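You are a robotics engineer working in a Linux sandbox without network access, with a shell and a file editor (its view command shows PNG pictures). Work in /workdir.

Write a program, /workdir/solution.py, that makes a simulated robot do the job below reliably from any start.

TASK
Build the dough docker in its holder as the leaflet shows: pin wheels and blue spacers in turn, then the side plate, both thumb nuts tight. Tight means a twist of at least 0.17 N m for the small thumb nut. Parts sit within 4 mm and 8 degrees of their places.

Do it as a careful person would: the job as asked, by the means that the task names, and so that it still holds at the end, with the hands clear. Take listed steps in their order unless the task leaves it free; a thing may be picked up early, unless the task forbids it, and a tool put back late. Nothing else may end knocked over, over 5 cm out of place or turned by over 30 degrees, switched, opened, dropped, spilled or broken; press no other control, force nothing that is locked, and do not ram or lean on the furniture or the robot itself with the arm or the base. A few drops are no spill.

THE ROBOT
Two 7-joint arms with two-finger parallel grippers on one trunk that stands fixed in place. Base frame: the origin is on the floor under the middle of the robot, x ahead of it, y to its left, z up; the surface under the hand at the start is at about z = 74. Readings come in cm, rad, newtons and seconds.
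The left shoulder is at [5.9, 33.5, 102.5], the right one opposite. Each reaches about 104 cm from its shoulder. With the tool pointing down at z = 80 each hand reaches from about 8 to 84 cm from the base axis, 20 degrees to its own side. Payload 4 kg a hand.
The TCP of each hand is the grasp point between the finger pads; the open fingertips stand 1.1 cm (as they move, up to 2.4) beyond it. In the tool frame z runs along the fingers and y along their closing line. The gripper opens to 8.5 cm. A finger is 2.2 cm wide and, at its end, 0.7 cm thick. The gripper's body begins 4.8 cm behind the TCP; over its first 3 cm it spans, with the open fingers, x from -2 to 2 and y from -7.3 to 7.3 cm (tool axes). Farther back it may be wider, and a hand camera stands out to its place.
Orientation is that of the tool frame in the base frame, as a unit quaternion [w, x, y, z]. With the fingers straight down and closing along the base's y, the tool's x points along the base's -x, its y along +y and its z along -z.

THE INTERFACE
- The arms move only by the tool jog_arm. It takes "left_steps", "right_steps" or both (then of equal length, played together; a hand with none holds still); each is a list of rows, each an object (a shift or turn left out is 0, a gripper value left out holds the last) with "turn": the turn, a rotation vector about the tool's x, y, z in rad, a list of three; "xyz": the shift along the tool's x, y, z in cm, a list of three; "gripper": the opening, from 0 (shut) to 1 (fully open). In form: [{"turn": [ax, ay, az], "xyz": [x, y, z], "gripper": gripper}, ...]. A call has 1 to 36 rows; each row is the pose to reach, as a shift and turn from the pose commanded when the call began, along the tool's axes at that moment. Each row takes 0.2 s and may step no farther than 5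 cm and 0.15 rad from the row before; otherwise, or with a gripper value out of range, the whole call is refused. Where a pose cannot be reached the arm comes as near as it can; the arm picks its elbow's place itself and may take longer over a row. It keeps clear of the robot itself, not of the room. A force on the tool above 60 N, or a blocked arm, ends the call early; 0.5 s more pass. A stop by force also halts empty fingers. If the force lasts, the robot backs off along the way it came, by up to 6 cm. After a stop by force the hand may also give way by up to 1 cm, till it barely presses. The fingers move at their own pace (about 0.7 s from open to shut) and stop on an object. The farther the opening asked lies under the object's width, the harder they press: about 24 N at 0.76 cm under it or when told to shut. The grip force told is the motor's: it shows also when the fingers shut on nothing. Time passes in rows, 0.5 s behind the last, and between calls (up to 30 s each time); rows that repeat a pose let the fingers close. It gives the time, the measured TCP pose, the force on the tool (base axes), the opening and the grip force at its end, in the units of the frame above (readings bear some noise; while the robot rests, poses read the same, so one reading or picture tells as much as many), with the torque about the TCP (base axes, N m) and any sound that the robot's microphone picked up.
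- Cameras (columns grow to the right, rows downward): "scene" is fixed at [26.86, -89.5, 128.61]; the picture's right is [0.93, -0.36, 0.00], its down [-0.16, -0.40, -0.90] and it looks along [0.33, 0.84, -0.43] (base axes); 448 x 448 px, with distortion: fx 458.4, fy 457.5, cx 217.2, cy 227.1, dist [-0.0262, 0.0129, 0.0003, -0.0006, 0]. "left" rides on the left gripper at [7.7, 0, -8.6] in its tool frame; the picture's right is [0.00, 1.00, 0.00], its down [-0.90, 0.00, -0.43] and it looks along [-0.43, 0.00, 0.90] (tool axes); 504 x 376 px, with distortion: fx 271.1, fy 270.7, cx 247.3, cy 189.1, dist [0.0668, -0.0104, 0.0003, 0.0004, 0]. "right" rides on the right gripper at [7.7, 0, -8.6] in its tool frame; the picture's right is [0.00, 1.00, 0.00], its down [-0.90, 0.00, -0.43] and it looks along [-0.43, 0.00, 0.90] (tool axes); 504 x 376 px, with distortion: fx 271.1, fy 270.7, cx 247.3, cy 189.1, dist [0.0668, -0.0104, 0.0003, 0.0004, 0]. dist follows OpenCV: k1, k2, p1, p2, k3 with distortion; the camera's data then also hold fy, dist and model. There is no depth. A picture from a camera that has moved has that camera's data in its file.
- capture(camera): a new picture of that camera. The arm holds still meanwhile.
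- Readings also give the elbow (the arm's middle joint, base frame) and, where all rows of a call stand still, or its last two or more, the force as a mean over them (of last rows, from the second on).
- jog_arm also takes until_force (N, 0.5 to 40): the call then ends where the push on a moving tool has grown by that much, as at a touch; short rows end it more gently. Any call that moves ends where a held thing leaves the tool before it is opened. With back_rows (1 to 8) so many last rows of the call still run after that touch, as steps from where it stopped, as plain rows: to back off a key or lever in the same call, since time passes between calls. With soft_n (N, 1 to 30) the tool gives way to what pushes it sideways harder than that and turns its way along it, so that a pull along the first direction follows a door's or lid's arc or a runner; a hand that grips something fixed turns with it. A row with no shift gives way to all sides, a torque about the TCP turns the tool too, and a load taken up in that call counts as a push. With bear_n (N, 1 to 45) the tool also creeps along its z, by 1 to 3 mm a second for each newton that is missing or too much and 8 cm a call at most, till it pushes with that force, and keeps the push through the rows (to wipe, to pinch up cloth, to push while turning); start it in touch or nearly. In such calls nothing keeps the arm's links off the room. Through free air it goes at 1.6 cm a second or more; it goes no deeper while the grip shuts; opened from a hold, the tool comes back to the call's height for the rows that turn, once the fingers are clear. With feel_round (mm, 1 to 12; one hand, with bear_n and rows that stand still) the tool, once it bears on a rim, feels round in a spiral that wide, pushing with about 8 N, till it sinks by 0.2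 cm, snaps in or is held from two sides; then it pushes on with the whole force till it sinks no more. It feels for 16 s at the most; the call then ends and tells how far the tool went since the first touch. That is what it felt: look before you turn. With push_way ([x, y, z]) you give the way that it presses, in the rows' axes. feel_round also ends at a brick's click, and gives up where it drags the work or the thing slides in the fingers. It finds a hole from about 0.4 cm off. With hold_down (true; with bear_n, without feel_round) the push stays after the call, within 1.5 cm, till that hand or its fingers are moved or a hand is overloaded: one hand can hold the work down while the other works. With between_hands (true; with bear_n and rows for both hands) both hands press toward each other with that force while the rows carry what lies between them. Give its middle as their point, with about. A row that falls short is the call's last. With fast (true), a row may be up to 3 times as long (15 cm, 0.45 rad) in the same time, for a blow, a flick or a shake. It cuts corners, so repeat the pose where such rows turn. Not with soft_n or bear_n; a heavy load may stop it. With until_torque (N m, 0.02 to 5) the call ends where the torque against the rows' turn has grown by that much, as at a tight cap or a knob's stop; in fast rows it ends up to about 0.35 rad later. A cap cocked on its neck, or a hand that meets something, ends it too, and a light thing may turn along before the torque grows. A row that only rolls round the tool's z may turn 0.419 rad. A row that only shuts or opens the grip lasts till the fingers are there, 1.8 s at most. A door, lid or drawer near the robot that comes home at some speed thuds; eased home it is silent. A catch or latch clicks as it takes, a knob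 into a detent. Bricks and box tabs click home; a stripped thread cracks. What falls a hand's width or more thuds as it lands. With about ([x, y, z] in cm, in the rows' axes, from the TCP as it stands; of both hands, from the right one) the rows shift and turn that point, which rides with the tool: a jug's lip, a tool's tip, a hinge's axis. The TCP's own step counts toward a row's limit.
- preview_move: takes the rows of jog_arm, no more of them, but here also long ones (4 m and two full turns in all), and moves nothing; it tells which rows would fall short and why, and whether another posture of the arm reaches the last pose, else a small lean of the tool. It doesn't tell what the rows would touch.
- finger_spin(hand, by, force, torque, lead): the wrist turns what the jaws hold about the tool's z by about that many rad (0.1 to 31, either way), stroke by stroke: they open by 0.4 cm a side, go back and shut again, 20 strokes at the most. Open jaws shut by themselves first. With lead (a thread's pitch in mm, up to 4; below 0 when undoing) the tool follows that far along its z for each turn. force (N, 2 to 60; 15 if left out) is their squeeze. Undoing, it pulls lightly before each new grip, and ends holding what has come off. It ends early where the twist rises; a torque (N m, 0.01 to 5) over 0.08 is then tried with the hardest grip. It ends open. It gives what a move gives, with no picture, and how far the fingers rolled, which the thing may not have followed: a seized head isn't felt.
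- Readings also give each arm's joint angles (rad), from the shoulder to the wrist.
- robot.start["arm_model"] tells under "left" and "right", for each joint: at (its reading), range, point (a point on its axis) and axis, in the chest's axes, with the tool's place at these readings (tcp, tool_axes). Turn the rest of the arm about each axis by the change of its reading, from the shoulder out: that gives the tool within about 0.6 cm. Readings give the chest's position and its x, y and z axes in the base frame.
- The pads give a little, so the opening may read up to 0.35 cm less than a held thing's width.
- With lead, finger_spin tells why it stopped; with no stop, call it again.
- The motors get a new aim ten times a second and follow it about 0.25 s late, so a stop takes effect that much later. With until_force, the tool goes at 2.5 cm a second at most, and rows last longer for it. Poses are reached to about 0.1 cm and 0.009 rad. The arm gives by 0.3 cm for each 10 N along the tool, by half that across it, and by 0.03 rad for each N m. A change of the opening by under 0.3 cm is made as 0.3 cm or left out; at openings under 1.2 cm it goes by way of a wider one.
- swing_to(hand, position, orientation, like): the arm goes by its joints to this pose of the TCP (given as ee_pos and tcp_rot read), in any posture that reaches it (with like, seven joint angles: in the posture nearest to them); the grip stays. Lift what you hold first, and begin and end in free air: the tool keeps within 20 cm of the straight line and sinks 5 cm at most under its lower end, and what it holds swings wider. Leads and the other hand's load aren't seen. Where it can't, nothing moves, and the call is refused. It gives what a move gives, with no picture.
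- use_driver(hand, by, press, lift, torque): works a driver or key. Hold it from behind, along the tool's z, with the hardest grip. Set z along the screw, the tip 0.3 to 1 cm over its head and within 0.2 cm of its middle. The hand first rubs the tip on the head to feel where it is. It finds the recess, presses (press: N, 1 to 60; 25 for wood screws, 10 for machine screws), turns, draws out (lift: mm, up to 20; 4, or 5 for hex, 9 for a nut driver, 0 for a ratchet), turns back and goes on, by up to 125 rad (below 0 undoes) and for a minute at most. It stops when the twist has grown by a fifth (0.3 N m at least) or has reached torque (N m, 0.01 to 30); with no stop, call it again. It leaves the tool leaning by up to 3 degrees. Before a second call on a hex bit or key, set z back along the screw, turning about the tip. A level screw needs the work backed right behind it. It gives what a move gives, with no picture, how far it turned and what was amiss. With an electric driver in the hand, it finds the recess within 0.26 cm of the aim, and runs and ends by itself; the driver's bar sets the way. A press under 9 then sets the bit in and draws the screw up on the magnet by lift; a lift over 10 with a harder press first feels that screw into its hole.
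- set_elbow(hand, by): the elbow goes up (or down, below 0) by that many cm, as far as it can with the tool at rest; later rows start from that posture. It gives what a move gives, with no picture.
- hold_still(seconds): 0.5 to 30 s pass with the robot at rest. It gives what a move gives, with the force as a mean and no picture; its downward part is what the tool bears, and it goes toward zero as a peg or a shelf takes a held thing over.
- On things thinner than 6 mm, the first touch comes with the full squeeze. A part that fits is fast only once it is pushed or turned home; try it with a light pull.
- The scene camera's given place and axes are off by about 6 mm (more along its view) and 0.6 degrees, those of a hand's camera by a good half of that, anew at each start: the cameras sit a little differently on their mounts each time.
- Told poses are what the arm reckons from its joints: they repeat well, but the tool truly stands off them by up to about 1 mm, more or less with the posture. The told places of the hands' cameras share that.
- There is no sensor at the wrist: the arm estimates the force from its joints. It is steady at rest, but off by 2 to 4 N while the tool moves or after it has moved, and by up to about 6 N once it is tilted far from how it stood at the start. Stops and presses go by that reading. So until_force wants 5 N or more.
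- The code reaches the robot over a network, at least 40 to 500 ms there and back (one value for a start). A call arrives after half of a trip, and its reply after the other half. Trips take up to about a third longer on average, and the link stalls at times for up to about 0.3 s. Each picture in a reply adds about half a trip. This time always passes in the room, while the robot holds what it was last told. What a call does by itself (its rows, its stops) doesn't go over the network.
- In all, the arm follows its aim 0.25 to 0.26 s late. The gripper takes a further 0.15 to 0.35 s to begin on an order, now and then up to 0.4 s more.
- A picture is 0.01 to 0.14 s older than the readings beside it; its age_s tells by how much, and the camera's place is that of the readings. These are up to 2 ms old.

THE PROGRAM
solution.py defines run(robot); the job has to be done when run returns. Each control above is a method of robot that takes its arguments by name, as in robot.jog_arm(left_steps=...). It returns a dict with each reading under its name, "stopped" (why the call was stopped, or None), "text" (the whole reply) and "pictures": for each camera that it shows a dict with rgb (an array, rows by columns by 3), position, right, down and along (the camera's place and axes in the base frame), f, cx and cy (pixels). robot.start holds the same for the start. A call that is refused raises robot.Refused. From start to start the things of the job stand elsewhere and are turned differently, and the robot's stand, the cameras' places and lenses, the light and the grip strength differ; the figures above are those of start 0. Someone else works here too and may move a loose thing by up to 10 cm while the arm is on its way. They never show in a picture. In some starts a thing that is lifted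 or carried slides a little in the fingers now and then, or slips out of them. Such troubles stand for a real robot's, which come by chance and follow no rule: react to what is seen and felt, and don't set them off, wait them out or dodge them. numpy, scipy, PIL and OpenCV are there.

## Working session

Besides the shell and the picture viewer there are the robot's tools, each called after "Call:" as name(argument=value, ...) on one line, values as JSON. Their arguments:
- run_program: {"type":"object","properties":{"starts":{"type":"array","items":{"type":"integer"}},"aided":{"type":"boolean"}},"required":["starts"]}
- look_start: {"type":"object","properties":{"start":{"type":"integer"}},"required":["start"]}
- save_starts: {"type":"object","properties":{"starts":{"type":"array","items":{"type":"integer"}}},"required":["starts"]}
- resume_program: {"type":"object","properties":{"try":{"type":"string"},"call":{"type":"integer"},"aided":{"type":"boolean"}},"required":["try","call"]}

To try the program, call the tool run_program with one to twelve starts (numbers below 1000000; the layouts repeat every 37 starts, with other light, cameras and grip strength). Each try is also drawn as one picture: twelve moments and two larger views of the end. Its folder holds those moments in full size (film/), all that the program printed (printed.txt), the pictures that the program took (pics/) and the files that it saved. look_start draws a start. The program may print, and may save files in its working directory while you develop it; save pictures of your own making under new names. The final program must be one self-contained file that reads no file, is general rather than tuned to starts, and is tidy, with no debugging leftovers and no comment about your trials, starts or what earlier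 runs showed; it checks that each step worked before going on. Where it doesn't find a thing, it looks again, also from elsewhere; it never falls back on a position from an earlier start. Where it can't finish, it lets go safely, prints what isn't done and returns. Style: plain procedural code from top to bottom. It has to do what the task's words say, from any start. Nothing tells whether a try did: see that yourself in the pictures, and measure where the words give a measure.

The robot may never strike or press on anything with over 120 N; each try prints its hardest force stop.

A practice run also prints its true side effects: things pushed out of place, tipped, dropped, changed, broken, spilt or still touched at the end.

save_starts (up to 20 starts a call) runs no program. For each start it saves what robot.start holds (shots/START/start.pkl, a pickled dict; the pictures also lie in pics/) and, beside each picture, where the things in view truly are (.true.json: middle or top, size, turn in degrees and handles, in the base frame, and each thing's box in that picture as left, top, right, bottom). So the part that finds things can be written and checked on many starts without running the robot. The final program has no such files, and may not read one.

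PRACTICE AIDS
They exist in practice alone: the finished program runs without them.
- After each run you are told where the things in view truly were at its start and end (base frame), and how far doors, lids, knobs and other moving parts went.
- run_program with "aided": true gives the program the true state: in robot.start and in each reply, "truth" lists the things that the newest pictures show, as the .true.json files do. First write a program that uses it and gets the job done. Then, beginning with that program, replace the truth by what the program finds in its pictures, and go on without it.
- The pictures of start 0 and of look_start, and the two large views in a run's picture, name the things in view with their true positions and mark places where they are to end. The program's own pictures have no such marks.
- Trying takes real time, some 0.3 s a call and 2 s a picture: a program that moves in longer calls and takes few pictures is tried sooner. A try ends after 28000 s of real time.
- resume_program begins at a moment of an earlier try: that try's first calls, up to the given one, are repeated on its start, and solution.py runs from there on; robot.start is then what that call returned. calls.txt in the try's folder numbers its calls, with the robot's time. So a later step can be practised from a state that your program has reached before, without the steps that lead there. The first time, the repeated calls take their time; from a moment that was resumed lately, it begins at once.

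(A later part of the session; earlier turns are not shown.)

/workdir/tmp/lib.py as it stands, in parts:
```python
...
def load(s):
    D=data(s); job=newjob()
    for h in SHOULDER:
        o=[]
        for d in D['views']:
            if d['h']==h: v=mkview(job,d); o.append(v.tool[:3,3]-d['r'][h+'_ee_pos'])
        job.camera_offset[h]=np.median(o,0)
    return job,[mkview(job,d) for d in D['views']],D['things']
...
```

```bash
cd /workdir; tail -60 runs/009_start0/printed.txt | cut -c1-220; echo; tail -50 runs/010_start0/printed.txt | cut -c1-220
```

```text
grip 778.1 [ 60.77 -27.16 108.5 ] e [ 218.18 -482.68   -1.31] F [-0.2, 0.3, 0.4] M [-0.13, -0.04, -0.18] w 1.49 0.1 [-0.4   1.13 -2.04  1.11  1.42  2.03  3.06]  
stroke 3.5 781.9 [ 32.65  12.09 108.44] e [-535.21    5.19   -1.59] F [0.0, 0.0, 0.3] M [0.07, -0.06, -0.16] w 1.49 0.1 [ 0.76  0.77 -0.89  0.81  0.6   1.9   0.54]  
grip 783.4 [ 32.77  12.02 108.45] e [-534.01    4.49   -1.49] F [-1.2, -1.1, -0.2] M [0.12, -0.16, -0.25] w 3.29 0.2 [ 0.76  0.77 -0.89  0.81  0.6   1.9   0.55]  
stroke 4.0 787.7 [ 60.76 -27.15 108.49] e [ 218.08 -482.58   -1.09] F [-0.4, -0.3, -0.2] M [-0.06, 0.02, -0.11] w 3.29 0.1 [-0.4   1.13 -2.04  1.11  1.41  2.03  3.06]  
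grip 789.1 [ 60.77 -27.14 108.48] e [ 218.18 -482.48   -1.19] F [0.4, -1.0, -0.4] M [0.02, 0.07, -0.11] w 1.49 0.0 [-0.4   1.13 -2.04  1.11  1.41  2.02  3.06]  
stroke 4.1 793.8 [ 32.85  12.04 108.56] e [-533.21    4.69   -0.07] F [0.0, 1.2, 0.6] M [-0.19, 0.01, -0.17] w 1.49 0.1 [ 0.76  0.77 -0.89  0.8   0.6   1.9   0.55]  
grip 795.9 [ 32.86  12.06 108.47] e [-533.11    4.89   -0.97] F [0.0, 1.1, 0.1] M [-0.2, -0.04, -0.12] w 3.29 0.1 [ 0.76  0.77 -0.89  0.81  0.6   1.9   0.55]  
stroke 3.9 800.3 [ 60.81 -27.17 108.44] e [ 218.58 -482.78   -1.27] F [-1.3, 1.4, 1.9] M [-0.27, -0.14, -0.23] w 3.29 0.0 [-0.4   1.13 -2.04  1.11  1.41  2.02  3.06]  
grip 801.9 [ 60.78 -27.19 108.47] e [ 218.28 -482.98   -0.97] F [-1.0, -0.2, 2.7] M [-0.03, -0.18, -0.21] w 1.49 0.1 [-0.4   1.13 -2.04  1.11  1.41  2.02  3.06]  
stroke 3.5 805.8 [ 32.76  12.07 108.43] e [-534.11    4.99   -1.05] F [-0.4, -1.3, 2.0] M [0.1, -0.08, -0.15] w 1.49 0.1 [ 0.76  0.77 -0.88  0.8   0.6   1.91  0.55]  
grip 807.3 [ 32.78  12.04 108.43] e [-533.91    4.69   -1.05] F [1.1, -1.5, 0.9] M [0.23, 0.13, -0.17] w 3.29 0.1 [ 0.76  0.77 -0.89  0.81  0.6   1.9   0.55]  
stroke 4.4 811.7 [ 60.73 -27.15 108.48] e [ 217.78 -482.58   -0.55] F [-1.4, 1.0, -1.3] M [-0.33, -0.32, -0.19] w 3.29 0.1 [-0.4   1.13 -2.04  1.11  1.41  2.02  3.06]  
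grip 813.1 [ 60.74 -27.15 108.45] e [ 217.88 -482.58   -0.85] F [-1.6, 1.0, -0.8] M [-0.33, -0.31, -0.15] w 1.49 0.2 [-0.4   1.13 -2.04  1.11  1.41  2.02  3.06]  
stroke 4.3 817.7 [ 32.87  11.99 108.41] e [-533.01    4.19   -0.94] F [-1.2, 1.8, -1.9] M [-0.43, -0.18, -0.3] w 1.49 0.0 [ 0.75  0.76 -0.89  0.82  0.6   1.89  0.55]  
grip 819.8 [ 32.75  12.03 108.41] e [-534.21    4.59   -0.94] F [-0.5, 1.6, -0.7] M [-0.36, -0.12, -0.28] w 3.29 0.1 [ 0.76  0.76 -0.89  0.82  0.6   1.89  0.54]  
stroke 4.0 824.2 [ 60.74 -27.18 108.37] e [ 217.88 -482.88   -1.34] F [-0.3, -0.9, -0.2] M [-0.11, 0.02, -0.08] w 3.29 0.0 [-0.4   1.13 -2.03  1.11  1.41  2.02  3.06]  
grip 825.8 [ 60.79 -27.19 108.38] e [ 218.38 -482.98   -1.24] F [-0.2, -0.1, -0.9] M [-0.15, 0.04, -0.12] w 1.49 0.2 [-0.4   1.12 -2.03  1.11  1.41  2.02  3.06]  
stroke 4.2 830.4 [ 32.83  12.01 108.42] e [-533.41    4.39   -0.52] F [-0.4, 0.9, 1.0] M [-0.15, -0.02, -0.23] w 1.49 0.1 [ 0.76  0.76 -0.88  0.82  0.59  1.89  0.55]  
grip 832.8 [ 32.85  11.99 108.42] e [-533.21    4.19   -0.52] F [-0.1, 0.3, -0.1] M [-0.14, 0.03, -0.26] w 3.29 0.0 [ 0.76  0.76 -0.88  0.82  0.59  1.89  0.55]  
stroke 4.1 837.3 [ 60.78 -27.14 108.41] e [ 218.28 -482.48   -0.62] F [-2.3, 1.0, -0.5] M [-0.19, -0.38, -0.3] w 3.29 0.0 [-0.41  1.12 -2.03  1.11  1.4   2.01  3.06]  
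grip 838.7 [ 60.81 -27.2  108.34] e [ 218.58 -483.08   -1.32] F [-1.2, 2.2, 0.7] M [-0.36, -0.13, -0.22] w 1.49 0.0 [-0.41  1.12 -2.02  1.11  1.4   2.01  3.06]  
hold 840.5 [ 60.81 -27.2  108.34] e [ 218.58 -483.08   -1.32] F [-1.2, 2.3, 0.8] M [-0.38, -0.13, -0.22] w 1.49 0.1 [-0.41  1.12 -2.02  1.11  1.4   2.01  3.06]  
grip 842.1 [ 60.81 -27.2  108.34] e [ 218.58 -483.08   -1.32] F [-1.2, 2.2, 0.8] M [-0.35, -0.13, -0.2] w 3.29 0.1 [-0.41  1.12 -2.02  1.11  1.4   2.01  3.06]  
hold open 843.9 [ 60.81 -27.2  108.34] e [ 218.58 -483.08   -1.32] F [-1.2, 2.2, 0.8] M [-0.36, -0.13, -0.22] w 3.29 0.0 [-0.41  1.12 -2.02  1.11  1.4   2.01  3.06]  
grip 845.5 [ 60.81 -27.2  108.34] e [ 218.58 -483.08   -1.32] F [-1.3, 2.2, 0.8] M [-0.36, -0.13, -0.22] w 0.0 19.3 [-0.41  1.12 -2.02  1.11  1.4   2.01  3.06]  
stroke 1.7 847.1 [ 59.02 -27.26 108.41] e [ 188.36 -495.64   -0.62] F [-0.5, 0.0, 0.5] M [0.17, 0.01, -0.21] w 0.0 19.2 [-0.46  1.07 -1.95  1.18  1.29  1.95  2.97]  
   T small thumb nut [59.5, -3.9, 90.3] -5.0 0 [89.5, 91.0]
hold 849.3 [ 59.03 -27.25 108.4 ] e [ 188.46 -495.54   -0.72] F [-0.6, 0.0, 0.5] M [0.16, -0.01, -0.21] w 0.0 19.7 [-0.46  1.07 -1.95  1.18  1.29  1.95  2.97]  
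grip 850.9 [ 59.03 -27.25 108.4 ] e [ 188.46 -495.54   -0.72] F [-0.5, -0.1, 0.5] M [0.18, 0.01, -0.21] w 3.29 0.0 [-0.46  1.07 -1.95  1.18  1.29  1.95  2.97]  
hold open 852.7 [ 59.03 -27.25 108.4 ] e [ 188.46 -495.54   -0.72] F [-0.5, -0.1, 0.5] M [0.18, 0.01, -0.21] w 3.29 0.0 [-0.46  1.07 -1.95  1.18  1.29  1.95  2.97]  
grip 854.3 [ 59.03 -27.25 108.4 ] e [ 188.46 -495.54   -0.72] F [-0.6, -0.1, 0.5] M [0.16, 0.0, -0.21] w 0.0 19.4 [-0.46  1.07 -1.95  1.18  1.29  1.95  2.97]  
stroke 1.8 855.9 [ 57.35 -27.16 108.43] e [ 158.65 -505.84   -0.42] F [0.0, -0.7, -0.7] M [0.19, -0.06, -0.12] w 0.0 19.4 [-0.51  1.   -1.87  1.25  1.19  1.87  2.9 ]  
   T small thumb nut [59.5, -3.9, 90.3] -5.0 0 [89.5, 91.0]
hold 858.1 [ 57.36 -27.15 108.41] e [ 158.75 -505.74   -0.62] F [0.0, -0.8, -0.7] M [0.2, -0.07, -0.11] w 0.0 18.8 [-0.51  1.   -1.87  1.25  1.19  1.87  2.9 ]  
grip 859.8 [ 57.36 -27.15 108.41] e [ 158.75 -505.74   -0.62] F [0.0, -0.8, -0.8] M [0.2, -0.06, -0.11] w 3.29 0.0 [-0.51  1.   -1.87  1.25  1.19  1.87  2.9 ]  
hold open 861.5 [ 57.36 -27.15 108.41] e [ 158.75 -505.74   -0.62] F [-0.1, -0.8, -0.8] M [0.2, -0.06, -0.11] w 3.29 0.1 [-0.51  1.   -1.87  1.25  1.19  1.87  2.9 ]  
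grip 863.1 [ 57.36 -27.15 108.41] e [ 158.75 -505.74   -0.62] F [0.0, -0.8, -0.7] M [0.21, -0.06, -0.12] w 0.0 19.2 [-0.51  1.   -1.87  1.25  1.19  1.87  2.9 ]  
stroke 1.6 864.7 [ 55.66 -26.99 108.38] e [ 128.08 -514.55   -0.92] F [0.1, 0.7, 0.4] M [0.04, 0.0, -0.17] w 0.0 18.7 [-0.54  0.97 -1.85  1.31  1.14  1.84  2.8 ]  
   T small thumb nut [59.5, -3.9, 90.3] -5.0 0 [89.5, 91.0]
hold 867.0 [ 55.67 -26.98 108.38] e [ 128.18 -514.45   -0.92] F [0.2, 0.8, 0.4] M [0.03, 0.0, -0.18] w 0.0 19.2 [-0.54  0.97 -1.85  1.31  1.14  1.84  2.8 ]  
grip 868.4 [ 55.67 -26.98 108.38] e [ 128.18 -514.45   -0.92] F [0.2, 0.8, 0.5] M [0.02, 0.01, -0.17] w 3.29 0.0 [-0.54  0.97 -1.85  1.31  1.14  1.84  2.8 ]  
hold open 870.1 [ 55.67 -26.98 108.38] e [ 128.18 -514.45   -0.92] F [0.1, 0.8, 0.4] M [0.03, -0.01, -0.18] w 3.29 0.0 [-0.54  0.97 -1.85  1.31  1.14  1.84  2.8 ]  
grip 871.5 [ 55.67 -26.98 108.38] e [ 128.18 -514.45   -0.92] F [0.2, 0.8, 0.4] M [0.04, 0.0, -0.18] w 0.0 19.6 [-0.54  0.97 -1.85  1.31  1.14  1.84  2.8 ]  
stroke 1.7 873.1 [ 53.92 -26.68 108.38] e [  96.42 -521.01   -0.92] F [-0.6, 1.0, -2.3] M [0.01, -0.09, -0.2] w 0.0 18.7 [-0.56  0.94 -1.86  1.37  1.1   1.82  2.7 ]  
   T small thumb nut [59.5, -3.9, 90.3] -5.0 0 [89.5, 91.0]
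hold 875.4 [ 53.93 -26.68 108.37] e [  96.52 -521.01   -1.02] F [-0.6, 1.0, -2.4] M [0.01, -0.09, -0.2] w 0.0 19.3 [-0.56  0.94 -1.86  1.37  1.1   1.82  2.7 ]  
grip 877.0 [ 53.93 -26.68 108.37] e [  96.52 -521.01   -1.02] F [-0.6, 0.9, -2.4] M [0.01, -0.1, -0.2] w 3.29 0.0 [-0.56  0.94 -1.86  1.37  1.1   1.82  2.7 ]  
hold open 878.8 [ 53.93 -26.68 108.37] e [  96.52 -521.01   -1.02] F [-0.6, 1.0, -2.3] M [0.0, -0.11, -0.2] w 3.29 0.1 [-0.56  0.94 -1.86  1.37  1.1   1.82  2.7 ]  
grip 880.4 [ 53.93 -26.68 108.37] e [  96.52 -521.01   -1.02] F [-0.6, 1.0, -2.4] M [0.01, -0.1, -0.21] w 0.0 19.2 [-0.56  0.94 -1.86  1.37  1.1   1.82  2.7 ]  
stroke 1.7 882.0 [ 52.23 -26.33 108.4 ] e [  64.71 -526.2    -0.72] F [0.7, 0.9, -0.6] M [-0.14, 0.13, -0.19] w 0.0 19.6 [-0.58  0.92 -1.86  1.42  1.07  1.81  2.6 ]  
   T small thumb nut [59.5, -3.9, 90.3] -5.0 0 [89.5, 91.0]
hold 884.3 [ 52.24 -26.33 108.38] e [  64.81 -526.2    -0.92] F [0.8, 1.0, -0.7] M [-0.15, 0.13, -0.2] w 0.0 19.0 [-0.58  0.92 -1.86  1.42  1.07  1.81  2.6 ]  
grip 885.8 [ 52.24 -26.34 108.38] e [  64.81 -526.3    -0.92] F [0.8, 1.0, -0.7] M [-0.15, 0.12, -0.2] w 3.29 0.0 [-0.58  0.92 -1.86  1.42  1.07  1.81  2.6 ]  
hold open 887.6 [ 52.24 -26.34 108.38] e [  64.81 -526.3    -0.92] F [0.8, 0.9, -0.7] M [-0.16, 0.12, -0.2] w 3.29 0.0 [-0.58  0.92 -1.86  1.42  1.07  1.81  2.6 ]  
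grip 889.2 [ 52.24 -26.34 108.38] e [  64.81 -526.3    -0.92] F [0.8, 1.0, -0.6] M [-0.16, 0.12, -0.2] w 0.0 19.7 [-0.58  0.92 -1.86  1.42  1.07  1.81  2.6 ]  
stroke 1.6 890.8 [ 50.54 -25.85 108.37] e [  32.51 -529.19   -1.02] F [0.1, 1.4, 0.0] M [-0.11, -0.16, -0.19] w 0.0 19.1 [-0.59  0.89 -1.86  1.46  1.03  1.79  2.51]  
   T small thumb nut [59.5, -3.9, 90.3] -5.0 0 [89.5, 91.0]
grip 892.9 [ 50.55 -25.85 108.35] e [  32.61 -529.19   -1.22] F [0.1, 1.3, -0.1] M [-0.08, -0.17, -0.2] w 3.29 0.1 [-0.59  0.89 -1.86  1.46  1.03  1.79  2.51]  
 895.9 [59.41  1.49 95.95] e [-0.9  3.1 -0.5] F [1.3, 0.6, -0.3] M [-0.23, 0.25, -0.15] w 3.29 0.0 [ 0.18  1.13 -1.47  0.99  1.29  1.68  2.39]  
 897.7 [66.61  6.03 96.6 ] e [146.1 340.3 -14. ] F [-0.5, 0.9, -1.3] M [-0.2, -0.07, -0.28] w 3.29 0.0 [ 0.59  1.24 -1.3   0.04  1.35  1.8   2.6 ]  

stroke 5.6 617.4 [59.57 -3.95 92.39] e [0.2 0.4 0.4] F [-0.4, -1.1, -0.4] M [0.0, -0.03, -0.14] w 2.47 23.8 [ 0.94  1.03  1.23  1.05 -0.95  1.58 -2.47]  
grip 620.4 [59.57 -3.95 92.38] e [0.2 0.4 0.3] F [-1.2, -1.0, -1.3] M [0.04, -0.1, -0.29] w 3.29 0.1 [ 0.94  1.03  1.24  1.05 -0.95  1.58 -2.48]  
TWIST 12 -0.21 -0.14 -0.18 -0.29 0.15 0.11
   T small thumb nut [59.5, -4.0, 90.2] 169.0 0 [89.5, 91.0]
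grip 622.4 [59.58 -3.96 92.39] e [0.3 0.3 0.4] F [-1.0, -1.8, -1.4] M [0.13, -0.08, -0.3] w 2.47 24.0 [ 0.94  1.03  1.24  1.05 -0.95  1.58 -2.48]  
stroke 5.8 623.6 [59.59 -3.95 92.39] e [0.4 0.4 0.4] F [-0.4, -1.7, -0.4] M [0.16, -0.14, 0.01] w 2.47 24.0 [ 0.95  1.04  1.25  1.05 -0.96  1.58 -2.57]  
grip 626.4 [59.59 -3.95 92.39] e [0.4 0.4 0.4] F [-0.4, -1.5, 0.0] M [0.16, -0.04, -0.04] w 3.31 0.2 [ 0.95  1.04  1.25  1.05 -0.96  1.58 -2.58]  
TWIST 13 -0.3 0.01 0.0 -0.04 0.05 0.04
   T small thumb nut [59.5, -4.0, 90.2] 169.0 0 [89.5, 91.0]
grip 628.4 [59.59 -3.96 92.4 ] e [0.4 0.3 0.5] F [-0.3, -2.0, -0.1] M [0.2, -0.03, -0.05] w 2.47 23.4 [ 0.95  1.04  1.25  1.05 -0.96  1.58 -2.58]  
stroke 6.3 629.8 [59.58 -3.99 92.4 ] e [0.3 0.  0.5] F [-0.1, 0.6, 1.0] M [-0.03, 0.13, -0.11] w 2.47 23.7 [ 0.95  1.05  1.28  1.06 -0.99  1.6  -2.66]  
grip 632.9 [59.57 -4.01 92.33] e [ 0.2 -0.2 -0.2] F [0.4, 1.7, -1.4] M [-0.28, 0.04, -0.12] w 3.29 0.1 [ 0.95  1.05  1.28  1.06 -0.99  1.6  -2.66]  
TWIST 14 -0.05 -0.11 -0.11 -0.12 0.01 0.01
   T small thumb nut [59.5, -4.0, 90.2] 169.0 0 [89.5, 91.0]
grip 634.7 [59.56 -4.   92.33] e [ 0.1 -0.1 -0.2] F [0.2, 1.9, -1.4] M [-0.29, 0.04, -0.14] w 2.47 23.7 [ 0.95  1.05  1.28  1.06 -0.99  1.6  -2.66]  
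stroke 5.9 635.9 [59.57 -4.   92.33] e [ 0.2 -0.1 -0.2] F [-0.2, 0.3, 1.2] M [-0.1, -0.01, -0.18] w 2.4 24.3 [ 0.96  1.05  1.29  1.06 -1.    1.6  -2.76]  
grip 638.6 [59.58 -4.   92.34] e [ 0.3 -0.1 -0.1] F [-0.2, 0.2, 0.8] M [-0.11, 0.02, -0.17] w 3.31 0.0 [ 0.96  1.05  1.29  1.06 -1.    1.6  -2.76]  
TWIST 15 -0.14 -0.18 -0.19 -0.17 -0.01 -0.02
   T small thumb nut [59.5, -4.0, 90.2] 169.0 0 [89.5, 91.0]
grip 640.4 [59.58 -4.   92.34] e [ 0.3 -0.1 -0.1] F [-0.5, 0.6, 0.9] M [-0.17, -0.01, -0.21] w 2.4 23.9 [ 0.96  1.05  1.29  1.06 -1.    1.6  -2.76]  
stroke 5.7 641.6 [59.58 -4.01 92.35] e [ 0.3 -0.2  0. ] F [-1.0, -0.2, 0.3] M [-0.21, -0.14, -0.3] w 2.33 24.0 [ 0.96  1.06  1.3   1.06 -1.    1.61 -2.85]  
grip 644.3 [59.58 -4.01 92.35] e [ 0.3 -0.2  0. ] F [-1.2, 0.1, -0.1] M [-0.23, -0.13, -0.2] w 3.24 0.0 [ 0.96  1.06  1.3   1.06 -1.    1.6  -2.85]  
TWIST 16 -0.21 -0.3 -0.27 -0.2 -0.1 -0.07
   T small thumb nut [59.5, -4.0, 90.2] 169.0 0 [89.5, 91.0]
grip 646.2 [59.59 -4.01 92.35] e [ 0.4 -0.2  0. ] F [-1.2, -0.1, 0.2] M [-0.22, -0.13, -0.23] w 2.33 23.5 [ 0.96  1.06  1.3   1.06 -1.    1.6  -2.85]  
stroke 7.7 647.4 [59.56 -3.99 92.35] e [0.1 0.  0. ] F [0.5, -0.7, 0.1] M [0.08, -0.05, 0.08] w 2.33 24.0 [ 0.96  1.06  1.31  1.06 -1.01  1.61 -2.94]  
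grip 649.9 [59.56 -4.   92.36] e [ 0.1 -0.1  0.1] F [0.6, -0.5, -0.2] M [0.1, -0.02, -0.22] w 3.24 0.1 [ 0.96  1.06  1.31  1.06 -1.01  1.61 -2.96]  
TWIST 17 -0.23 0.08 -0.04 -0.22 0.3 0.18
   T small thumb nut [59.5, -4.0, 90.2] 169.0 0 [89.5, 91.0]
grip 651.8 [59.56 -4.01 92.35] e [ 0.1 -0.2  0. ] F [-0.1, -0.7, -0.4] M [0.06, -0.05, -0.16] w 2.35 24.1 [ 0.96  1.06  1.31  1.06 -1.01  1.61 -2.96]  
stroke 7.1 652.9 [59.56 -4.01 92.35] e [ 0.1 -0.2  0. ] F [-1.6, -1.5, 0.4] M [0.18, -0.22, 0.03] w 2.4 23.7 [ 0.96  1.06  1.32  1.06 -1.02  1.61 -3.04]  
grip 655.6 [59.56 -4.02 92.36] e [ 0.1 -0.3  0.1] F [-1.6, -0.3, 1.0] M [0.01, -0.22, -0.19] w 3.31 0.0 [ 0.96  1.06  1.32  1.07 -1.02  1.61 -3.04]  
TWIST 18 -0.16 0.03 -0.04 -0.19 0.22 0.15
   T small thumb nut [59.5, -4.0, 90.2] 168.0 0 [89.5, 91.0]
grip 657.5 [59.56 -4.03 92.35] e [ 0.1 -0.4  0. ] F [0.2, 0.3, -0.8] M [-0.08, 0.01, -0.25] w 2.4 23.6 [ 0.96  1.06  1.32  1.06 -1.02  1.61 -3.05]  
stroke 11.6 658.7 [59.54 -4.   92.38] e [-0.1 -0.1  0.3] F [-0.1, -0.1, 1.3] M [-0.25, 0.01, -0.03] w 2.45 24.0 [ 0.99  1.25  1.72  1.07 -1.36  1.85 -3.05]  
grip 661.4 [59.56 -3.97 92.38] e [0.1 0.2 0.3] F [-1.1, -0.6, 1.2] M [-0.03, -0.13, -0.24] w 3.36 0.0 [ 0.99  1.25  1.72  1.06 -1.36  1.85 -3.05]  
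TWIST 19 -0.25 -0.03 -0.1 -0.24 0.21 0.14
   T small thumb nut [59.5, -4.0, 90.2] 168.0 0 [89.5, 91.0]
grip 663.3 [59.56 -4.   92.39] e [ 0.1 -0.1  0.4] F [-0.8, -1.4, 1.0] M [0.02, -0.1, -0.19] w 2.45 23.6 [ 0.98  1.25  1.72  1.06 -1.36  1.85 -3.05]  
stroke 9.2 664.5 [59.47 -3.97 92.39] e [-0.8  0.2  0.4] F [-0.1, -2.5, 3.9] M [0.12, -0.27, 0.02] w 2.47 23.8 [ 0.98  1.31  1.85  1.07 -1.48  1.93 -3.06]  
grip 667.2 [59.46 -3.98 92.26] e [-0.9  0.1 -0.9] F [0.8, 0.0, 1.2] M [-0.12, 0.07, -0.14] w 3.29 0.1 [ 0.97  1.31  1.84  1.06 -1.48  1.93 -3.06]  
TWIST 20 -0.19 0.02 -0.01 -0.14 0.16 0.13
   T small thumb nut [59.5, -4.0, 90.2] 168.0 0 [89.5, 91.0]
grip 669.1 [59.47 -3.99 92.3 ] e [-0.8  0.  -0.5] F [0.8, -0.1, 1.5] M [-0.14, 0.08, -0.12] w 2.47 23.7 [ 0.97  1.31  1.85  1.06 -1.48  1.93 -3.06]  
stroke 5.2 670.3 [59.28 -3.97 92.34] e [-2.7  0.2 -0.1] F [0.8, -2.0, 2.4] M [0.05, -0.05, -0.04] w 2.47 24.0 [ 0.98  1.31  1.85  1.07 -1.47  1.93 -3.05]  
grip 673.0 [59.2 -3.8 92.2] e [-3.5  1.9 -1.5] F [1.0, -0.3, 0.8] M [0.09, 0.17, -0.25] w 3.29 0.0 [ 0.98  1.31  1.85  1.07 -1.47  1.93 -3.06]  
TWIST 21 -0.12 -0.04 -0.03 -0.25 0.21 0.22
   T small thumb nut [59.5, -3.9, 90.2] 168.0 0 [89.5, 91.0]
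 674.9 [59.13 -4.04 94.09] e [ -4.2  -0.5 -22.6] F [-0.5, -1.1, 0.4] M [0.14, -0.05, -0.2] w 3.29 0.1 [ 0.95  1.35  2.01  1.05 -1.6   2.05 -3.06]  
```

View /workdir/runs/009_start0/film.png

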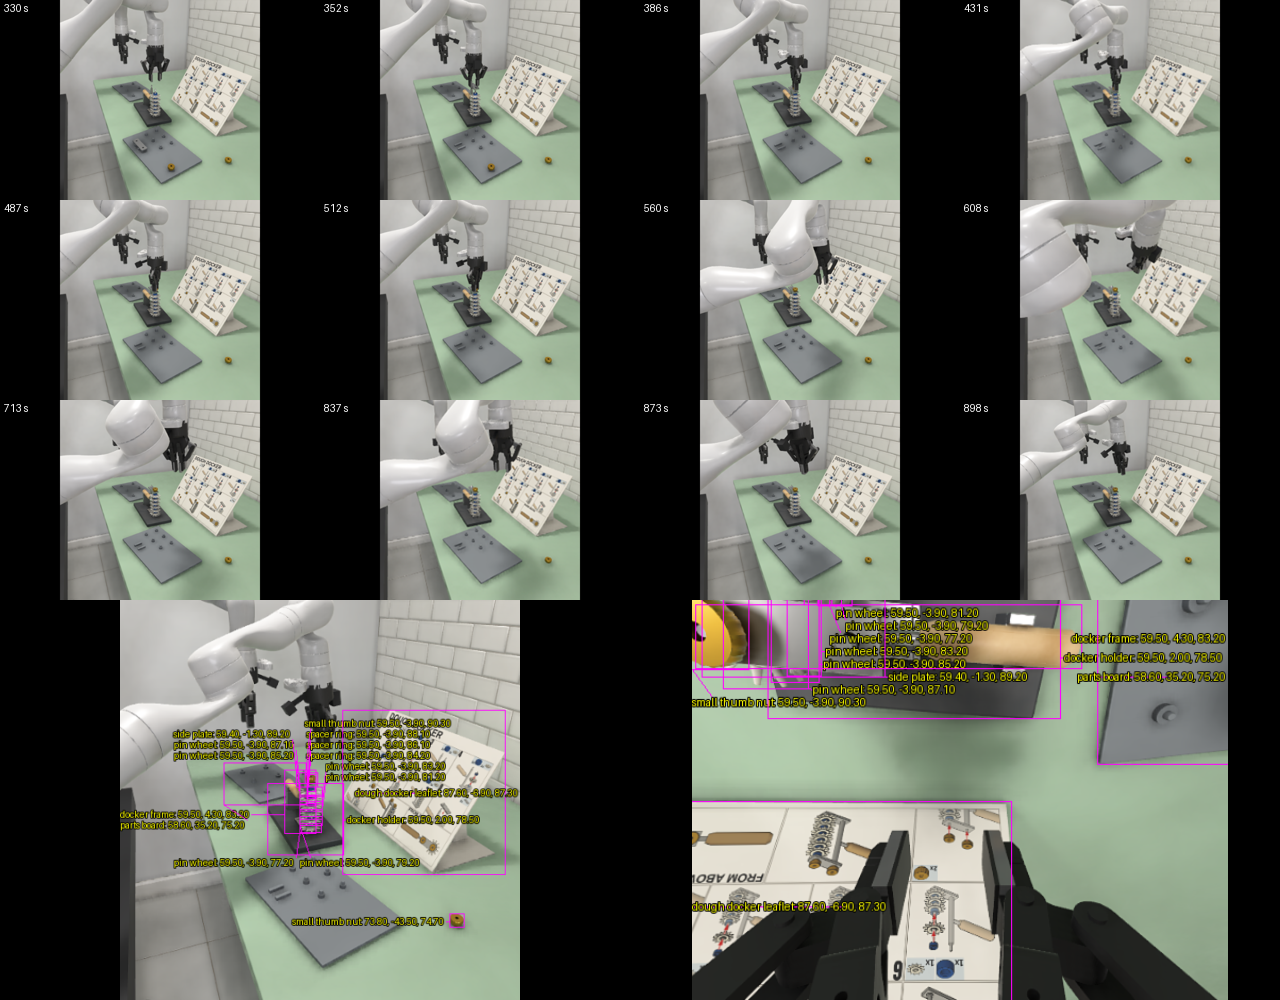

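```bash
cd /workdir; grep -E "TWIST|T small" runs/010_start0/printed.txt | paste - - | cut -c1-200; grep -n finger_spin runs/*/solution.py | head; grep -E "^stroke" runs/009_start0/printed.txt | head -24 | cut -c1-230; grep -E "offset|  T " runs/009_start0/printed.txt | head -50 | cut -c1-120
```

```text
TWIST 0 -0.31 -0.22 -0.23 -0.23 0.01 0.0	   T small thumb nut [59.5, -4.0, 90.3] -142.0 0 [89.5, 91.0]
TWIST 1 -0.23 -0.18 -0.21 -0.21 0.03 0.0	   T small thumb nut [59.5, -4.0, 90.2] -147.0 0 [89.5, 91.0]
TWIST 2 -0.23 -0.02 -0.03 -0.04 0.02 0.01	   T small thumb nut [59.5, -4.0, 90.2] -153.0 0 [89.5, 91.0]
TWIST 3 -0.07 -0.14 -0.15 -0.18 0.04 0.03	   T small thumb nut [59.5, -4.0, 90.2] -159.0 0 [89.5, 91.0]
TWIST 4 -0.17 -0.08 -0.12 -0.16 0.08 0.04	   T small thumb nut [59.5, -4.0, 90.2] -165.0 0 [89.5, 91.0]
TWIST 5 -0.15 -0.11 -0.16 -0.21 0.1 0.05	   T small thumb nut [59.5, -4.0, 90.2] -170.0 0 [89.5, 91.0]
TWIST 6 -0.19 -0.18 -0.25 -0.28 0.1 0.03	   T small thumb nut [59.5, -4.0, 90.2] -176.0 0 [89.5, 91.0]
TWIST 7 -0.29 0.05 -0.06 -0.25 0.3 0.19	   T small thumb nut [59.5, -4.0, 90.2] 179.0 0 [89.5, 91.0]
TWIST 8 -0.24 0.07 -0.09 -0.2 0.27 0.11	   T small thumb nut [59.5, -4.0, 90.2] 174.0 0 [89.5, 91.0]
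TWIST 9 -0.19 0.02 -0.13 -0.28 0.3 0.15	   T small thumb nut [59.5, -4.0, 90.2] 170.0 0 [89.5, 91.0]
TWIST 10 -0.16 0.01 -0.08 -0.19 0.2 0.11	   T small thumb nut [59.5, -4.0, 90.2] 170.0 0 [89.5, 91.0]
TWIST 11 -0.18 -0.03 -0.05 -0.23 0.2 0.18	   T small thumb nut [59.5, -4.0, 90.2] 169.0 0 [89.5, 91.0]
TWIST 12 -0.21 -0.14 -0.18 -0.29 0.15 0.11	   T small thumb nut [59.5, -4.0, 90.2] 169.0 0 [89.5, 91.0]
TWIST 13 -0.3 0.01 0.0 -0.04 0.05 0.04	   T small thumb nut [59.5, -4.0, 90.2] 169.0 0 [89.5, 91.0]
TWIST 14 -0.05 -0.11 -0.11 -0.12 0.01 0.01	   T small thumb nut [59.5, -4.0, 90.2] 169.0 0 [89.5, 91.0]
TWIST 15 -0.14 -0.18 -0.19 -0.17 -0.01 -0.02	   T small thumb nut [59.5, -4.0, 90.2] 169.0 0 [89.5, 91.0]
TWIST 16 -0.21 -0.3 -0.27 -0.2 -0.1 -0.07	   T small thumb nut [59.5, -4.0, 90.2] 169.0 0 [89.5, 91.0]
TWIST 17 -0.23 0.08 -0.04 -0.22 0.3 0.18	   T small thumb nut [59.5, -4.0, 90.2] 169.0 0 [89.5, 91.0]
TWIST 18 -0.16 0.03 -0.04 -0.19 0.22 0.15	   T small thumb nut [59.5, -4.0, 90.2] 168.0 0 [89.5, 91.0]
TWIST 19 -0.25 -0.03 -0.1 -0.24 0.21 0.14	   T small thumb nut [59.5, -4.0, 90.2] 168.0 0 [89.5, 91.0]
TWIST 20 -0.19 0.02 -0.01 -0.14 0.16 0.13	   T small thumb nut [59.5, -4.0, 90.2] 168.0 0 [89.5, 91.0]
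TWIST 21 -0.12 -0.04 -0.03 -0.25 0.21 0.22	   T small thumb nut [59.5, -3.9, 90.2] 168.0 0 [89.5, 91.0]
runs/008_start0/solution.py:96:            S['r']=r=robot.finger_spin(hand=h,by=12,force=15,torque=0.22,lead=1.0); show(h); extra(r); sync(h)
stroke 31.3 392.7 [59.52 -3.96 92.78] e [0.2 0.6 0.3] F [0.5, -0.3, -0.6] M [0.21, 0.12, -0.17] w 2.33 23.9 [ 0.89  0.96  1.03  1.03 -0.79  1.51 -2.04]  
stroke 4.3 399.6 [59.55 -4.   92.81] e [0.5 0.2 0.6] F [-1.8, 0.5, -0.2] M [-0.12, -0.14, -0.26] w 3.36 0.1 [ 0.12  1.01 -1.05  0.99  0.83  1.51  2.09]  
stroke 65.0 408.8 [59.54 -4.01 92.65] e [ 0.4   0.1  -0.21] F [-1.6, 0.3, -0.5] M [-0.03, -0.03, -0.1] w 2.47 20.1 [ 0.93  1.02  1.2   1.04 -0.92  1.58 -1.98]  
stroke 4.9 415.6 [59.56 -4.03 92.73] e [ 0.6  -0.1   0.59] F [-0.3, -0.7, -1.4] M [0.03, -0.02, -0.09] w 3.29 0.1 [ 0.1   1.05 -1.15  0.99  0.92  1.54  2.05]  
stroke 39.9 422.2 [59.53 -3.99 92.63] e [0.3  0.3  0.39] F [-1.0, -0.5, 0.0] M [0.0, -0.08, -0.09] w 2.47 21.5 [ 0.9   0.97  1.07  1.04 -0.82  1.52 -2.02]  
stroke 3.0 428.6 [59.57 -3.98 92.63] e [0.7  0.4  0.39] F [0.3, 0.8, 0.4] M [-0.23, 0.05, -0.13] w 3.29 0.0 [ 0.09  1.06 -1.18  0.99  0.94  1.55  2.05]  
stroke 45.3 435.8 [59.56 -3.98 92.5 ] e [ 0.6   0.4  -0.12] F [0.4, -0.2, 1.8] M [-0.2, 0.01, -0.13] w 2.33 23.6 [ 0.93  1.02  1.2   1.04 -0.92  1.57 -1.98]  
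stroke 4.0 442.2 [59.56 -4.01 92.6 ] e [0.6  0.1  0.88] F [0.0, 0.5, -1.1] M [-0.12, 0.01, -0.23] w 3.31 0.0 [ 0.1   1.05 -1.15  1.    0.92  1.54  2.05]  
stroke 39.2 448.7 [59.59 -4.   92.46] e [0.9  0.2  0.28] F [-1.3, -0.8, -0.3] M [0.01, -0.12, -0.36] w 2.33 23.5 [ 0.9   0.97  1.07  1.03 -0.81  1.52 -2.03]  
stroke 4.5 455.1 [59.55 -4.02 92.45] e [0.5  0.   0.18] F [0.5, 0.2, -1.0] M [0.01, 0.15, -0.2] w 3.36 0.0 [ 0.09  1.06 -1.19  1.    0.95  1.55  2.04]  
stroke 34.7 462.1 [59.54 -4.02 92.31] e [ 0.4   0.   -0.43] F [0.4, 0.3, -1.2] M [0.11, -0.04, -0.18] w 2.33 23.5 [ 0.93  1.02  1.2   1.04 -0.93  1.57 -1.97]  
stroke 4.1 468.4 [59.54 -3.99 92.34] e [ 0.4   0.3  -0.13] F [-1.9, -0.7, -0.9] M [0.09, -0.2, -0.18] w 3.31 0.1 [ 0.09  1.07 -1.18  1.    0.94  1.55  2.04]  
stroke 35.6 476.1 [59.53 -4.01 92.15] e [ 0.3   0.1  -1.23] F [0.8, 2.4, 0.2] M [-0.06, 0.07, -0.21] w 2.33 22.6 [ 0.93  1.02  1.19  1.05 -0.92  1.56 -1.97]  
stroke 5.1 483.4 [59.58 -4.01 92.25] e [ 0.8   0.1  -0.23] F [-1.4, 0.0, -1.4] M [0.11, -0.23, -0.19] w 3.31 0.1 [ 0.09  1.07 -1.19  1.    0.95  1.55  2.04]  
stroke 9.5 486.4 [59.55 -4.03 92.27] e [ 0.5  -0.1   0.77] F [0.2, 0.9, -0.9] M [-0.09, -0.01, -0.19] w 2.47 20.6 [ 0.18  0.94 -0.8   1.    0.63  1.42  1.66] stopped in row 2 (right hand): the torque grew by the amount asked; the 
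stroke 9.9 494.9 [59.55 -4.04 92.27] e [ 0.01 -0.07  0.  ] F [0.0, 1.7, -1.5] M [-0.17, 0.04, -0.14] w 2.47 24.1 [ 0.19  0.94 -0.79  1.    0.62  1.41  1.6 ]  
stroke 10.2 503.6 [59.55 -4.04 92.27] e [ 0.02 -0.04  0.  ] F [0.2, -0.9, -2.0] M [-0.14, 0.13, -0.19] w 2.47 24.1 [ 0.19  0.93 -0.78  1.    0.61  1.41  1.55]  
stroke 9.5 512.1 [59.55 -4.05 92.28] e [ 0.03 -0.11  0.1 ] F [0.8, 1.3, -0.4] M [-0.27, 0.26, -0.13] w 2.47 24.1 [ 0.2   0.93 -0.76  1.    0.59  1.41  1.49]  
stroke 7.1 520.8 [59.55 -4.05 92.28] e [ 0.04 -0.08  0.1 ] F [1.0, 1.4, -0.5] M [-0.23, 0.24, -0.24] w 2.47 23.2 [ 0.2   0.92 -0.75  1.    0.58  1.4   1.44]  
stroke 7.3 529.3 [59.55 -4.06 92.29] e [ 0.05 -0.16  0.2 ] F [1.2, 1.7, 0.3] M [-0.29, 0.24, -0.22] w 2.47 23.9 [ 0.2   0.92 -0.74  1.    0.57  1.4   1.38]  
stroke 8.5 537.8 [59.55 -4.06 92.29] e [ 0.07 -0.13  0.2 ] F [0.9, 0.9, -0.5] M [-0.02, 0.1, -0.17] w 2.47 23.9 [ 0.21  0.92 -0.72  1.    0.56  1.4   1.33]  
stroke 3.7 564.9 [ 58.68 -28.58 108.79] e [  -1.95 -300.85   58.32] F [-0.2, -0.1, -1.2] M [0.11, 0.11, -0.24] w 1.49 0.0 [-0.93  1.11 -1.84  1.37  0.73  1.32  1.53]  
stroke 2.6 570.7 [ 58.76 -27.5  109.18] e [  -7.04 -279.76   62.22] F [-0.9, 0.6, 0.8] M [-0.1, -0.2, -0.2] w 3.29 0.1 [-0.42  1.11 -2.06  1.22  1.42  2.04  3.06]  
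stroke 3.6 575.9 [ 58.68 -28.53 108.72] e [  -1.95 -300.35   57.94] F [1.1, -0.1, -2.3] M [0.26, 0.0, -0.12] w 1.49 0.0 [-0.94  1.11 -1.84  1.38  0.73  1.31  1.53]  
plate offset 0.3
   T side plate [59.8, -1.4, 91.0] -90.0 0 [90.7, 91.3]
   T docker frame [59.5, 4.2, 83.2] -90.0 0 [75.8, 90.7]
plate offset 0.22
   T side plate [59.8, -1.4, 91.0] -90.0 0 [90.7, 91.3]
   T docker frame [59.5, 4.2, 83.2] -90.0 0 [75.8, 90.7]
plate offset 0.15
   T side plate [59.6, -1.5, 89.2] -90.0 0 [88.9, 89.5]
   T docker frame [59.5, 4.2, 83.3] -90.0 0 [75.8, 90.7]
nut offset 0.25
   T small thumb nut [59.8, -4.0, 91.5] -165.0 0 [90.7, 92.2]
   T docker frame [59.5, 4.3, 83.2] -90.0 0 [75.8, 90.7]
nut offset 0.18
   T small thumb nut [59.5, -4.0, 90.8] -165.0 0 [90.1, 91.6]
   T docker frame [59.5, 4.2, 83.3] -90.0 0 [75.8, 90.7]
   T small thumb nut [59.5, -4.0, 90.8] -91.0 0 [90.0, 91.5]
   T docker frame [59.5, 4.2, 83.2] -90.0 0 [75.8, 90.7]
   T small thumb nut [59.5, -4.0, 90.7] -14.0 0 [89.9, 91.4]
   T docker frame [59.5, 4.2, 83.2] -90.0 0 [75.8, 90.7]
   T small thumb nut [59.5, -3.9, 90.3] 16.0 0 [89.5, 91.0]
   T docker frame [59.5, 4.3, 83.2] -90.0 0 [75.8, 90.7]
   T small thumb nut [59.5, -3.9, 90.3] 12.0 0 [89.5, 91.0]
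   T small thumb nut [59.5, -3.9, 90.3] 9.0 0 [89.5, 91.0]
   T small thumb nut [59.5, -3.9, 90.3] 5.0 0 [89.5, 91.0]
   T small thumb nut [59.5, -3.9, 90.3] 2.0 0 [89.5, 91.0]
   T small thumb nut [59.5, -3.9, 90.3] -1.0 0 [89.5, 91.0]
   T small thumb nut [59.5, -3.9, 90.3] -5.0 0 [89.5, 91.0]
nut offset 0
   T small thumb nut [59.5, -3.9, 90.3] -5.0 0 [89.5, 91.0]
   T docker frame [59.5, 4.3, 83.2] -90.0 0 [75.8, 90.7]
   T small thumb nut [59.5, -3.9, 90.3] -5.0 0 [89.5, 91.0]
   T docker frame [59.5, 4.3, 83.2] -90.0 0 [75.8, 90.7]
   T small thumb nut [59.5, -3.9, 90.3] -5.0 0 [89.5, 91.0]
   T docker frame [59.5, 4.3, 83.2] -90.0 0 [75.8, 90.7]
   T small thumb nut [59.5, -3.9, 90.3] -5.0 0 [89.5, 91.0]
   T docker frame [59.5, 4.3, 83.2] -90.0 0 [75.8, 90.7]
   T small thumb nut [59.5, -3.9, 90.3] -5.0 0 [89.5, 91.0]
   T small thumb nut [59.5, -3.9, 90.3] -5.0 0 [89.5, 91.0]
   T small thumb nut [59.5, -3.9, 90.3] -5.0 0 [89.5, 91.0]
   T small thumb nut [59.5, -3.9, 90.3] -5.0 0 [89.5, 91.0]
   T small thumb nut [59.5, -3.9, 90.3] -5.0 0 [89.5, 91.0]
   T small thumb nut [59.5, -3.9, 90.3] -5.0 0 [89.5, 91.0]
```

```bash
cd /workdir; tail -32 runs/008_start0/printed.txt | cut -c1-420; sed -n 80,105p runs/008_start0/solution.py; python3 - <<'E'
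import pickle,numpy as np
L=pickle.load(open('/workdir/tmp/layouts.pkl','rb'))
print(type(L),len(L))
for t in L[0]: print({k:v for k,v in t.items() if k in('name','centre','yaw','tilt','size','foot_top_z')})
E
```

```text
 765.0 [59.46  1.25 92.09] e [ 0.3 -0.2 -0.2] F [-2.6, 0.8, -1.4] M [-0.09, -0.24, -0.28] w 1.27 0.1 [ 0.69  0.89  0.31  0.9  -0.24  1.38 -1.9 ]  [('fingers rolled', 12.008), ('strokes', 5)]
    ['fingers rolled: 12.008', 'strokes: 5']
   T side plate [59.4, -1.4, 89.2] -90.0 0 [88.9, 89.5]
   T small thumb nut [59.5, -4.0, 90.2] -13.0 0 [89.5, 91.0]
   T docker frame [59.5, 4.3, 83.2] -90.0 0 [75.8, 90.7]
 822.7 [59.45  1.27 92.06] e [-0.1  0.2 -0.3] F [-0.3, 1.4, -1.7] M [-0.19, 0.14, -0.22] w 1.27 0.1 [ 0.65  0.88  0.19  0.9  -0.14  1.37 -1.39]  [('fingers rolled', 12.008), ('strokes', 5)]
    ['fingers rolled: 12.008', 'strokes: 5']
   T side plate [59.4, -1.4, 89.2] -90.0 0 [88.9, 89.5]
   T small thumb nut [59.5, -3.9, 90.2] -13.0 0 [89.5, 91.0]
   T docker frame [59.5, 4.3, 83.2] -90.0 0 [75.8, 90.7]
 880.6 [59.48  1.25 92.07] e [ 0.3 -0.2  0.1] F [0.4, 2.0, 0.4] M [-0.3, 0.08, -0.28] w 1.27 0.1 [ 0.6   0.88  0.07  0.9  -0.05  1.36 -0.87]  [('fingers rolled', 12.008), ('strokes', 6)]
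    ['fingers rolled: 12.008', 'strokes: 6']
   T side plate [59.5, -1.4, 89.2] -90.0 0 [88.9, 89.5]
   T small thumb nut [59.5, -3.9, 90.2] -13.0 0 [89.5, 91.0]
   T docker frame [59.5, 4.3, 83.2] -90.0 0 [75.8, 90.7]
 938.7 [59.43  1.17 92.12] e [-0.5 -0.8  0.5] F [-1.0, 1.1, -1.5] M [-0.32, -0.06, -0.27] w 1.27 0.0 [ 0.55  0.87 -0.05  0.91  0.04  1.34 -0.34]  [('fingers rolled', 12.008), ('strokes', 6)]
    ['fingers rolled: 12.008', 'strokes: 6']
   T side plate [59.5, -1.4, 89.2] -90.0 0 [88.9, 89.5]
   T small thumb nut [59.5, -4.0, 90.2] -13.0 0 [89.5, 91.0]
   T docker frame [59.5, 4.3, 83.2] -90.0 0 [75.8, 90.7]
 987.3 [59.32  1.41 92.1 ] e [-1.1  2.4 -0.2] F [0.1, -0.6, -1.2] M [0.08, -0.06, -0.24] w 1.27 0.0 [ 0.76  0.89  0.49  0.92 -0.38  1.39 -2.69]  [('fingers rolled', 12.008), ('strokes', 5)]
    ['fingers rolled: 12.008', 'strokes: 5']
   T side plate [59.5, -1.4, 89.2] -90.0 0 [88.9, 89.5]
   T small thumb nut [59.5, -3.9, 90.2] -13.0 0 [89.5, 91.0]
   T docker frame [59.5, 4.3, 83.2] -90.0 0 [75.8, 90.7]
 1045.0 [59.33  1.33 92.21] e [ 0.1 -0.8  1.1] F [-0.6, -0.4, 0.2] M [-0.04, -0.19, -0.12] w 1.27 0.1 [ 0.72  0.88  0.38  0.92 -0.28  1.36 -2.17]  [('fingers rolled', 12.008), ('strokes', 5)]
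    ['fingers rolled: 12.008', 'strokes: 5']
   T side plate [59.5, -1.4, 89.2] -90.0 0 [88.9, 89.5]
   T small thumb nut [59.5, -3.9, 90.2] -13.0 0 [89.5, 91.0]
   T docker frame [59.5, 4.3, 83.2] -90.0 0 [75.8, 90.7]
 1047.1 [59.49  1.14 96.02] e [-0.1 -0.4  0.2] F [0.3, 1.3, -1.5] M [-0.25, -0.06, -0.2] w 1.27 0.1 [ 0.71  0.86  0.38  0.84 -0.28  1.47 -2.18]  
 1050.8 [ 51.84 -27.98  97.86] e [-1.6  0.2 -1.4] F [0.9, -1.5, -0.4] M [0.26, 0.25, -0.34] w 1.27 0.1 [ 0.12  0.41  0.02  1.55 -0.01  1.17 -0.1 ]  
    r=grip(robot,h,4); extra(r)
    truth(robot,['side plate','docker frame'],A)
    go(robot,h,M+96*Z); shot(robot,h,'pl')
    for W,T in ((np.array([51.8,-39.9,76.0]),A),(np.array([73.8,-43.5,75.0]),B)):
        w=2.5; off=-Z*(tipz(w)-0.6)
        go(robot,h,W*[1,1,0]+96*Z,att(0),grip=4/8.52)
        go(robot,h,W-off+3*Z); shot(robot,h,'nut')
        go(robot,h,W-off,step=1.5)
        grip(robot,h,w-1); shot(robot,h,'nut')
        go(robot,h,W-off+3*Z,step=1.5)
        go(robot,h,W*[1,1,0]+96*Z)
        go(robot,h,T+94.5*Z-off,att(0)); shot(robot,h,'nut')
        go(robot,h,T+92.3*Z-off,step=1.5); shot(robot,h,'nut')
        r=go(robot,h,T+90.3*Z-off,step=0.2,until_force=6); extra(r)
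        truth(robot,['small thumb nut','side plate','docker frame'],A)
        for k in range(8):
            S['r']=r=robot.finger_spin(hand=h,by=12,force=15,torque=0.22,lead=1.0); show(h); extra(r); sync(h)
            truth(robot,['small thumb nut','side plate','docker frame'],A)
            if r['stopped'] or 'tight' in r['text']: break
        shot(robot,h,'nut')
        go(robot,h,T+96*Z)
    go(robot,h,[52,-28,98],att(0))
<class 'dict'> 37
{'name': 'pin wheel', 'centre': [52.5, 43.7, 76.3], 'size': [5.4, 5.4, 1.1], 'yaw': -79.0, 'tilt': 0, 'foot_top_z': [75.8, 76.9]}
{'name': 'spacer ring', 'centre': [55.6, -16.0, 76.2], 'size': [2.0, 2.0, 0.9], 'yaw': -77.0, 'tilt': 0, 'foot_top_z': [75.8, 76.7]}
{'name': 'pin wheel', 'centre': [54.2, 34.4, 76.3], 'size': [5.4, 5.4, 1.1], 'yaw': -72.0, 'tilt': 0, 'foot_top_z': [75.8, 76.9]}
{'name': 'spacer ring', 'centre': [56.8, -21.3, 76.2], 'size': [2.0, 2.0, 0.9], 'yaw': -77.0, 'tilt': 0, 'foot_top_z': [75.8, 76.7]}
{'name': 'pin wheel', 'centre': [56.0, 25.1, 76.3], 'size': [5.4, 5.4, 1.1], 'yaw': -65.0, 'tilt': 0, 'foot_top_z': [75.8, 76.9]}
{'name': 'spacer ring', 'centre': [58.1, -26.7, 76.2], 'size': [2.0, 2.0, 0.9], 'yaw': -77.0, 'tilt': 0, 'foot_top_z': [75.8, 76.7]}
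{'name': 'pin wheel', 'centre': [61.3, 45.4, 76.3], 'size': [5.4, 5.4, 1.1], 'yaw': -58.0, 'tilt': 0, 'foot_top_z': [75.8, 76.9]}
{'name': 'spacer ring', 'centre': [50.2, -17.2, 76.2], 'size': [2.0, 2.0, 0.9], 'yaw': -77.0, 'tilt': 0, 'foot_top_z': [75.8, 76.7]}
{'name': 'pin wheel', 'centre': [63.1, 36.1, 76.3], 'size': [5.4, 5.4, 1.1], 'yaw': -51.0, 'tilt': 0, 'foot_top_z': [75.8, 76.9]}
{'name': 'spacer ring', 'centre': [51.5, -22.6, 76.2], 'size': [2.0, 2.0, 0.9], 'yaw': -77.0, 'tilt': 0, 'foot_top_z': [75.8, 76.7]}
{'name': 'pin wheel', 'centre': [64.8, 26.8, 76.3], 'size': [5.4, 5.4, 1.1], 'yaw': -44.0, 'tilt': 0, 'foot_top_z': [75.8, 76.9]}
{'name': 'spacer ring', 'centre': [52.7, -27.9, 76.2], 'size': [2.0, 2.0, 0.9], 'yaw': -77.0, 'tilt': 0, 'foot_top_z': [75.8, 76.7]}
{'name': 'side plate', 'centre': [45.1, -24.0, 76.1], 'size': [7.8, 2.6, 0.6], 'yaw': -77.0, 'tilt': 0, 'foot_top_z': [75.8, 76.4]}
{'name': 'small thumb nut', 'centre': [51.8, -39.9, 75.7], 'size': [2.5, 2.5, 1.5], 'yaw': 9.0, 'tilt': 0, 'foot_top_z': [75.0, 76.5]}
{'name': 'small thumb nut', 'centre': [73.8, -43.5, 74.7], 'size': [2.5, 2.5, 1.5], 'yaw': -22.0, 'tilt': 0, 'foot_top_z': [74.0, 75.5]}
{'name': 'docker frame', 'centre': [59.5, 4.3, 83.2], 'size': [19.1, 2.6, 14.9], 'yaw': -90.0, 'tilt': 0, 'foot_top_z': [75.8, 90.7]}
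```

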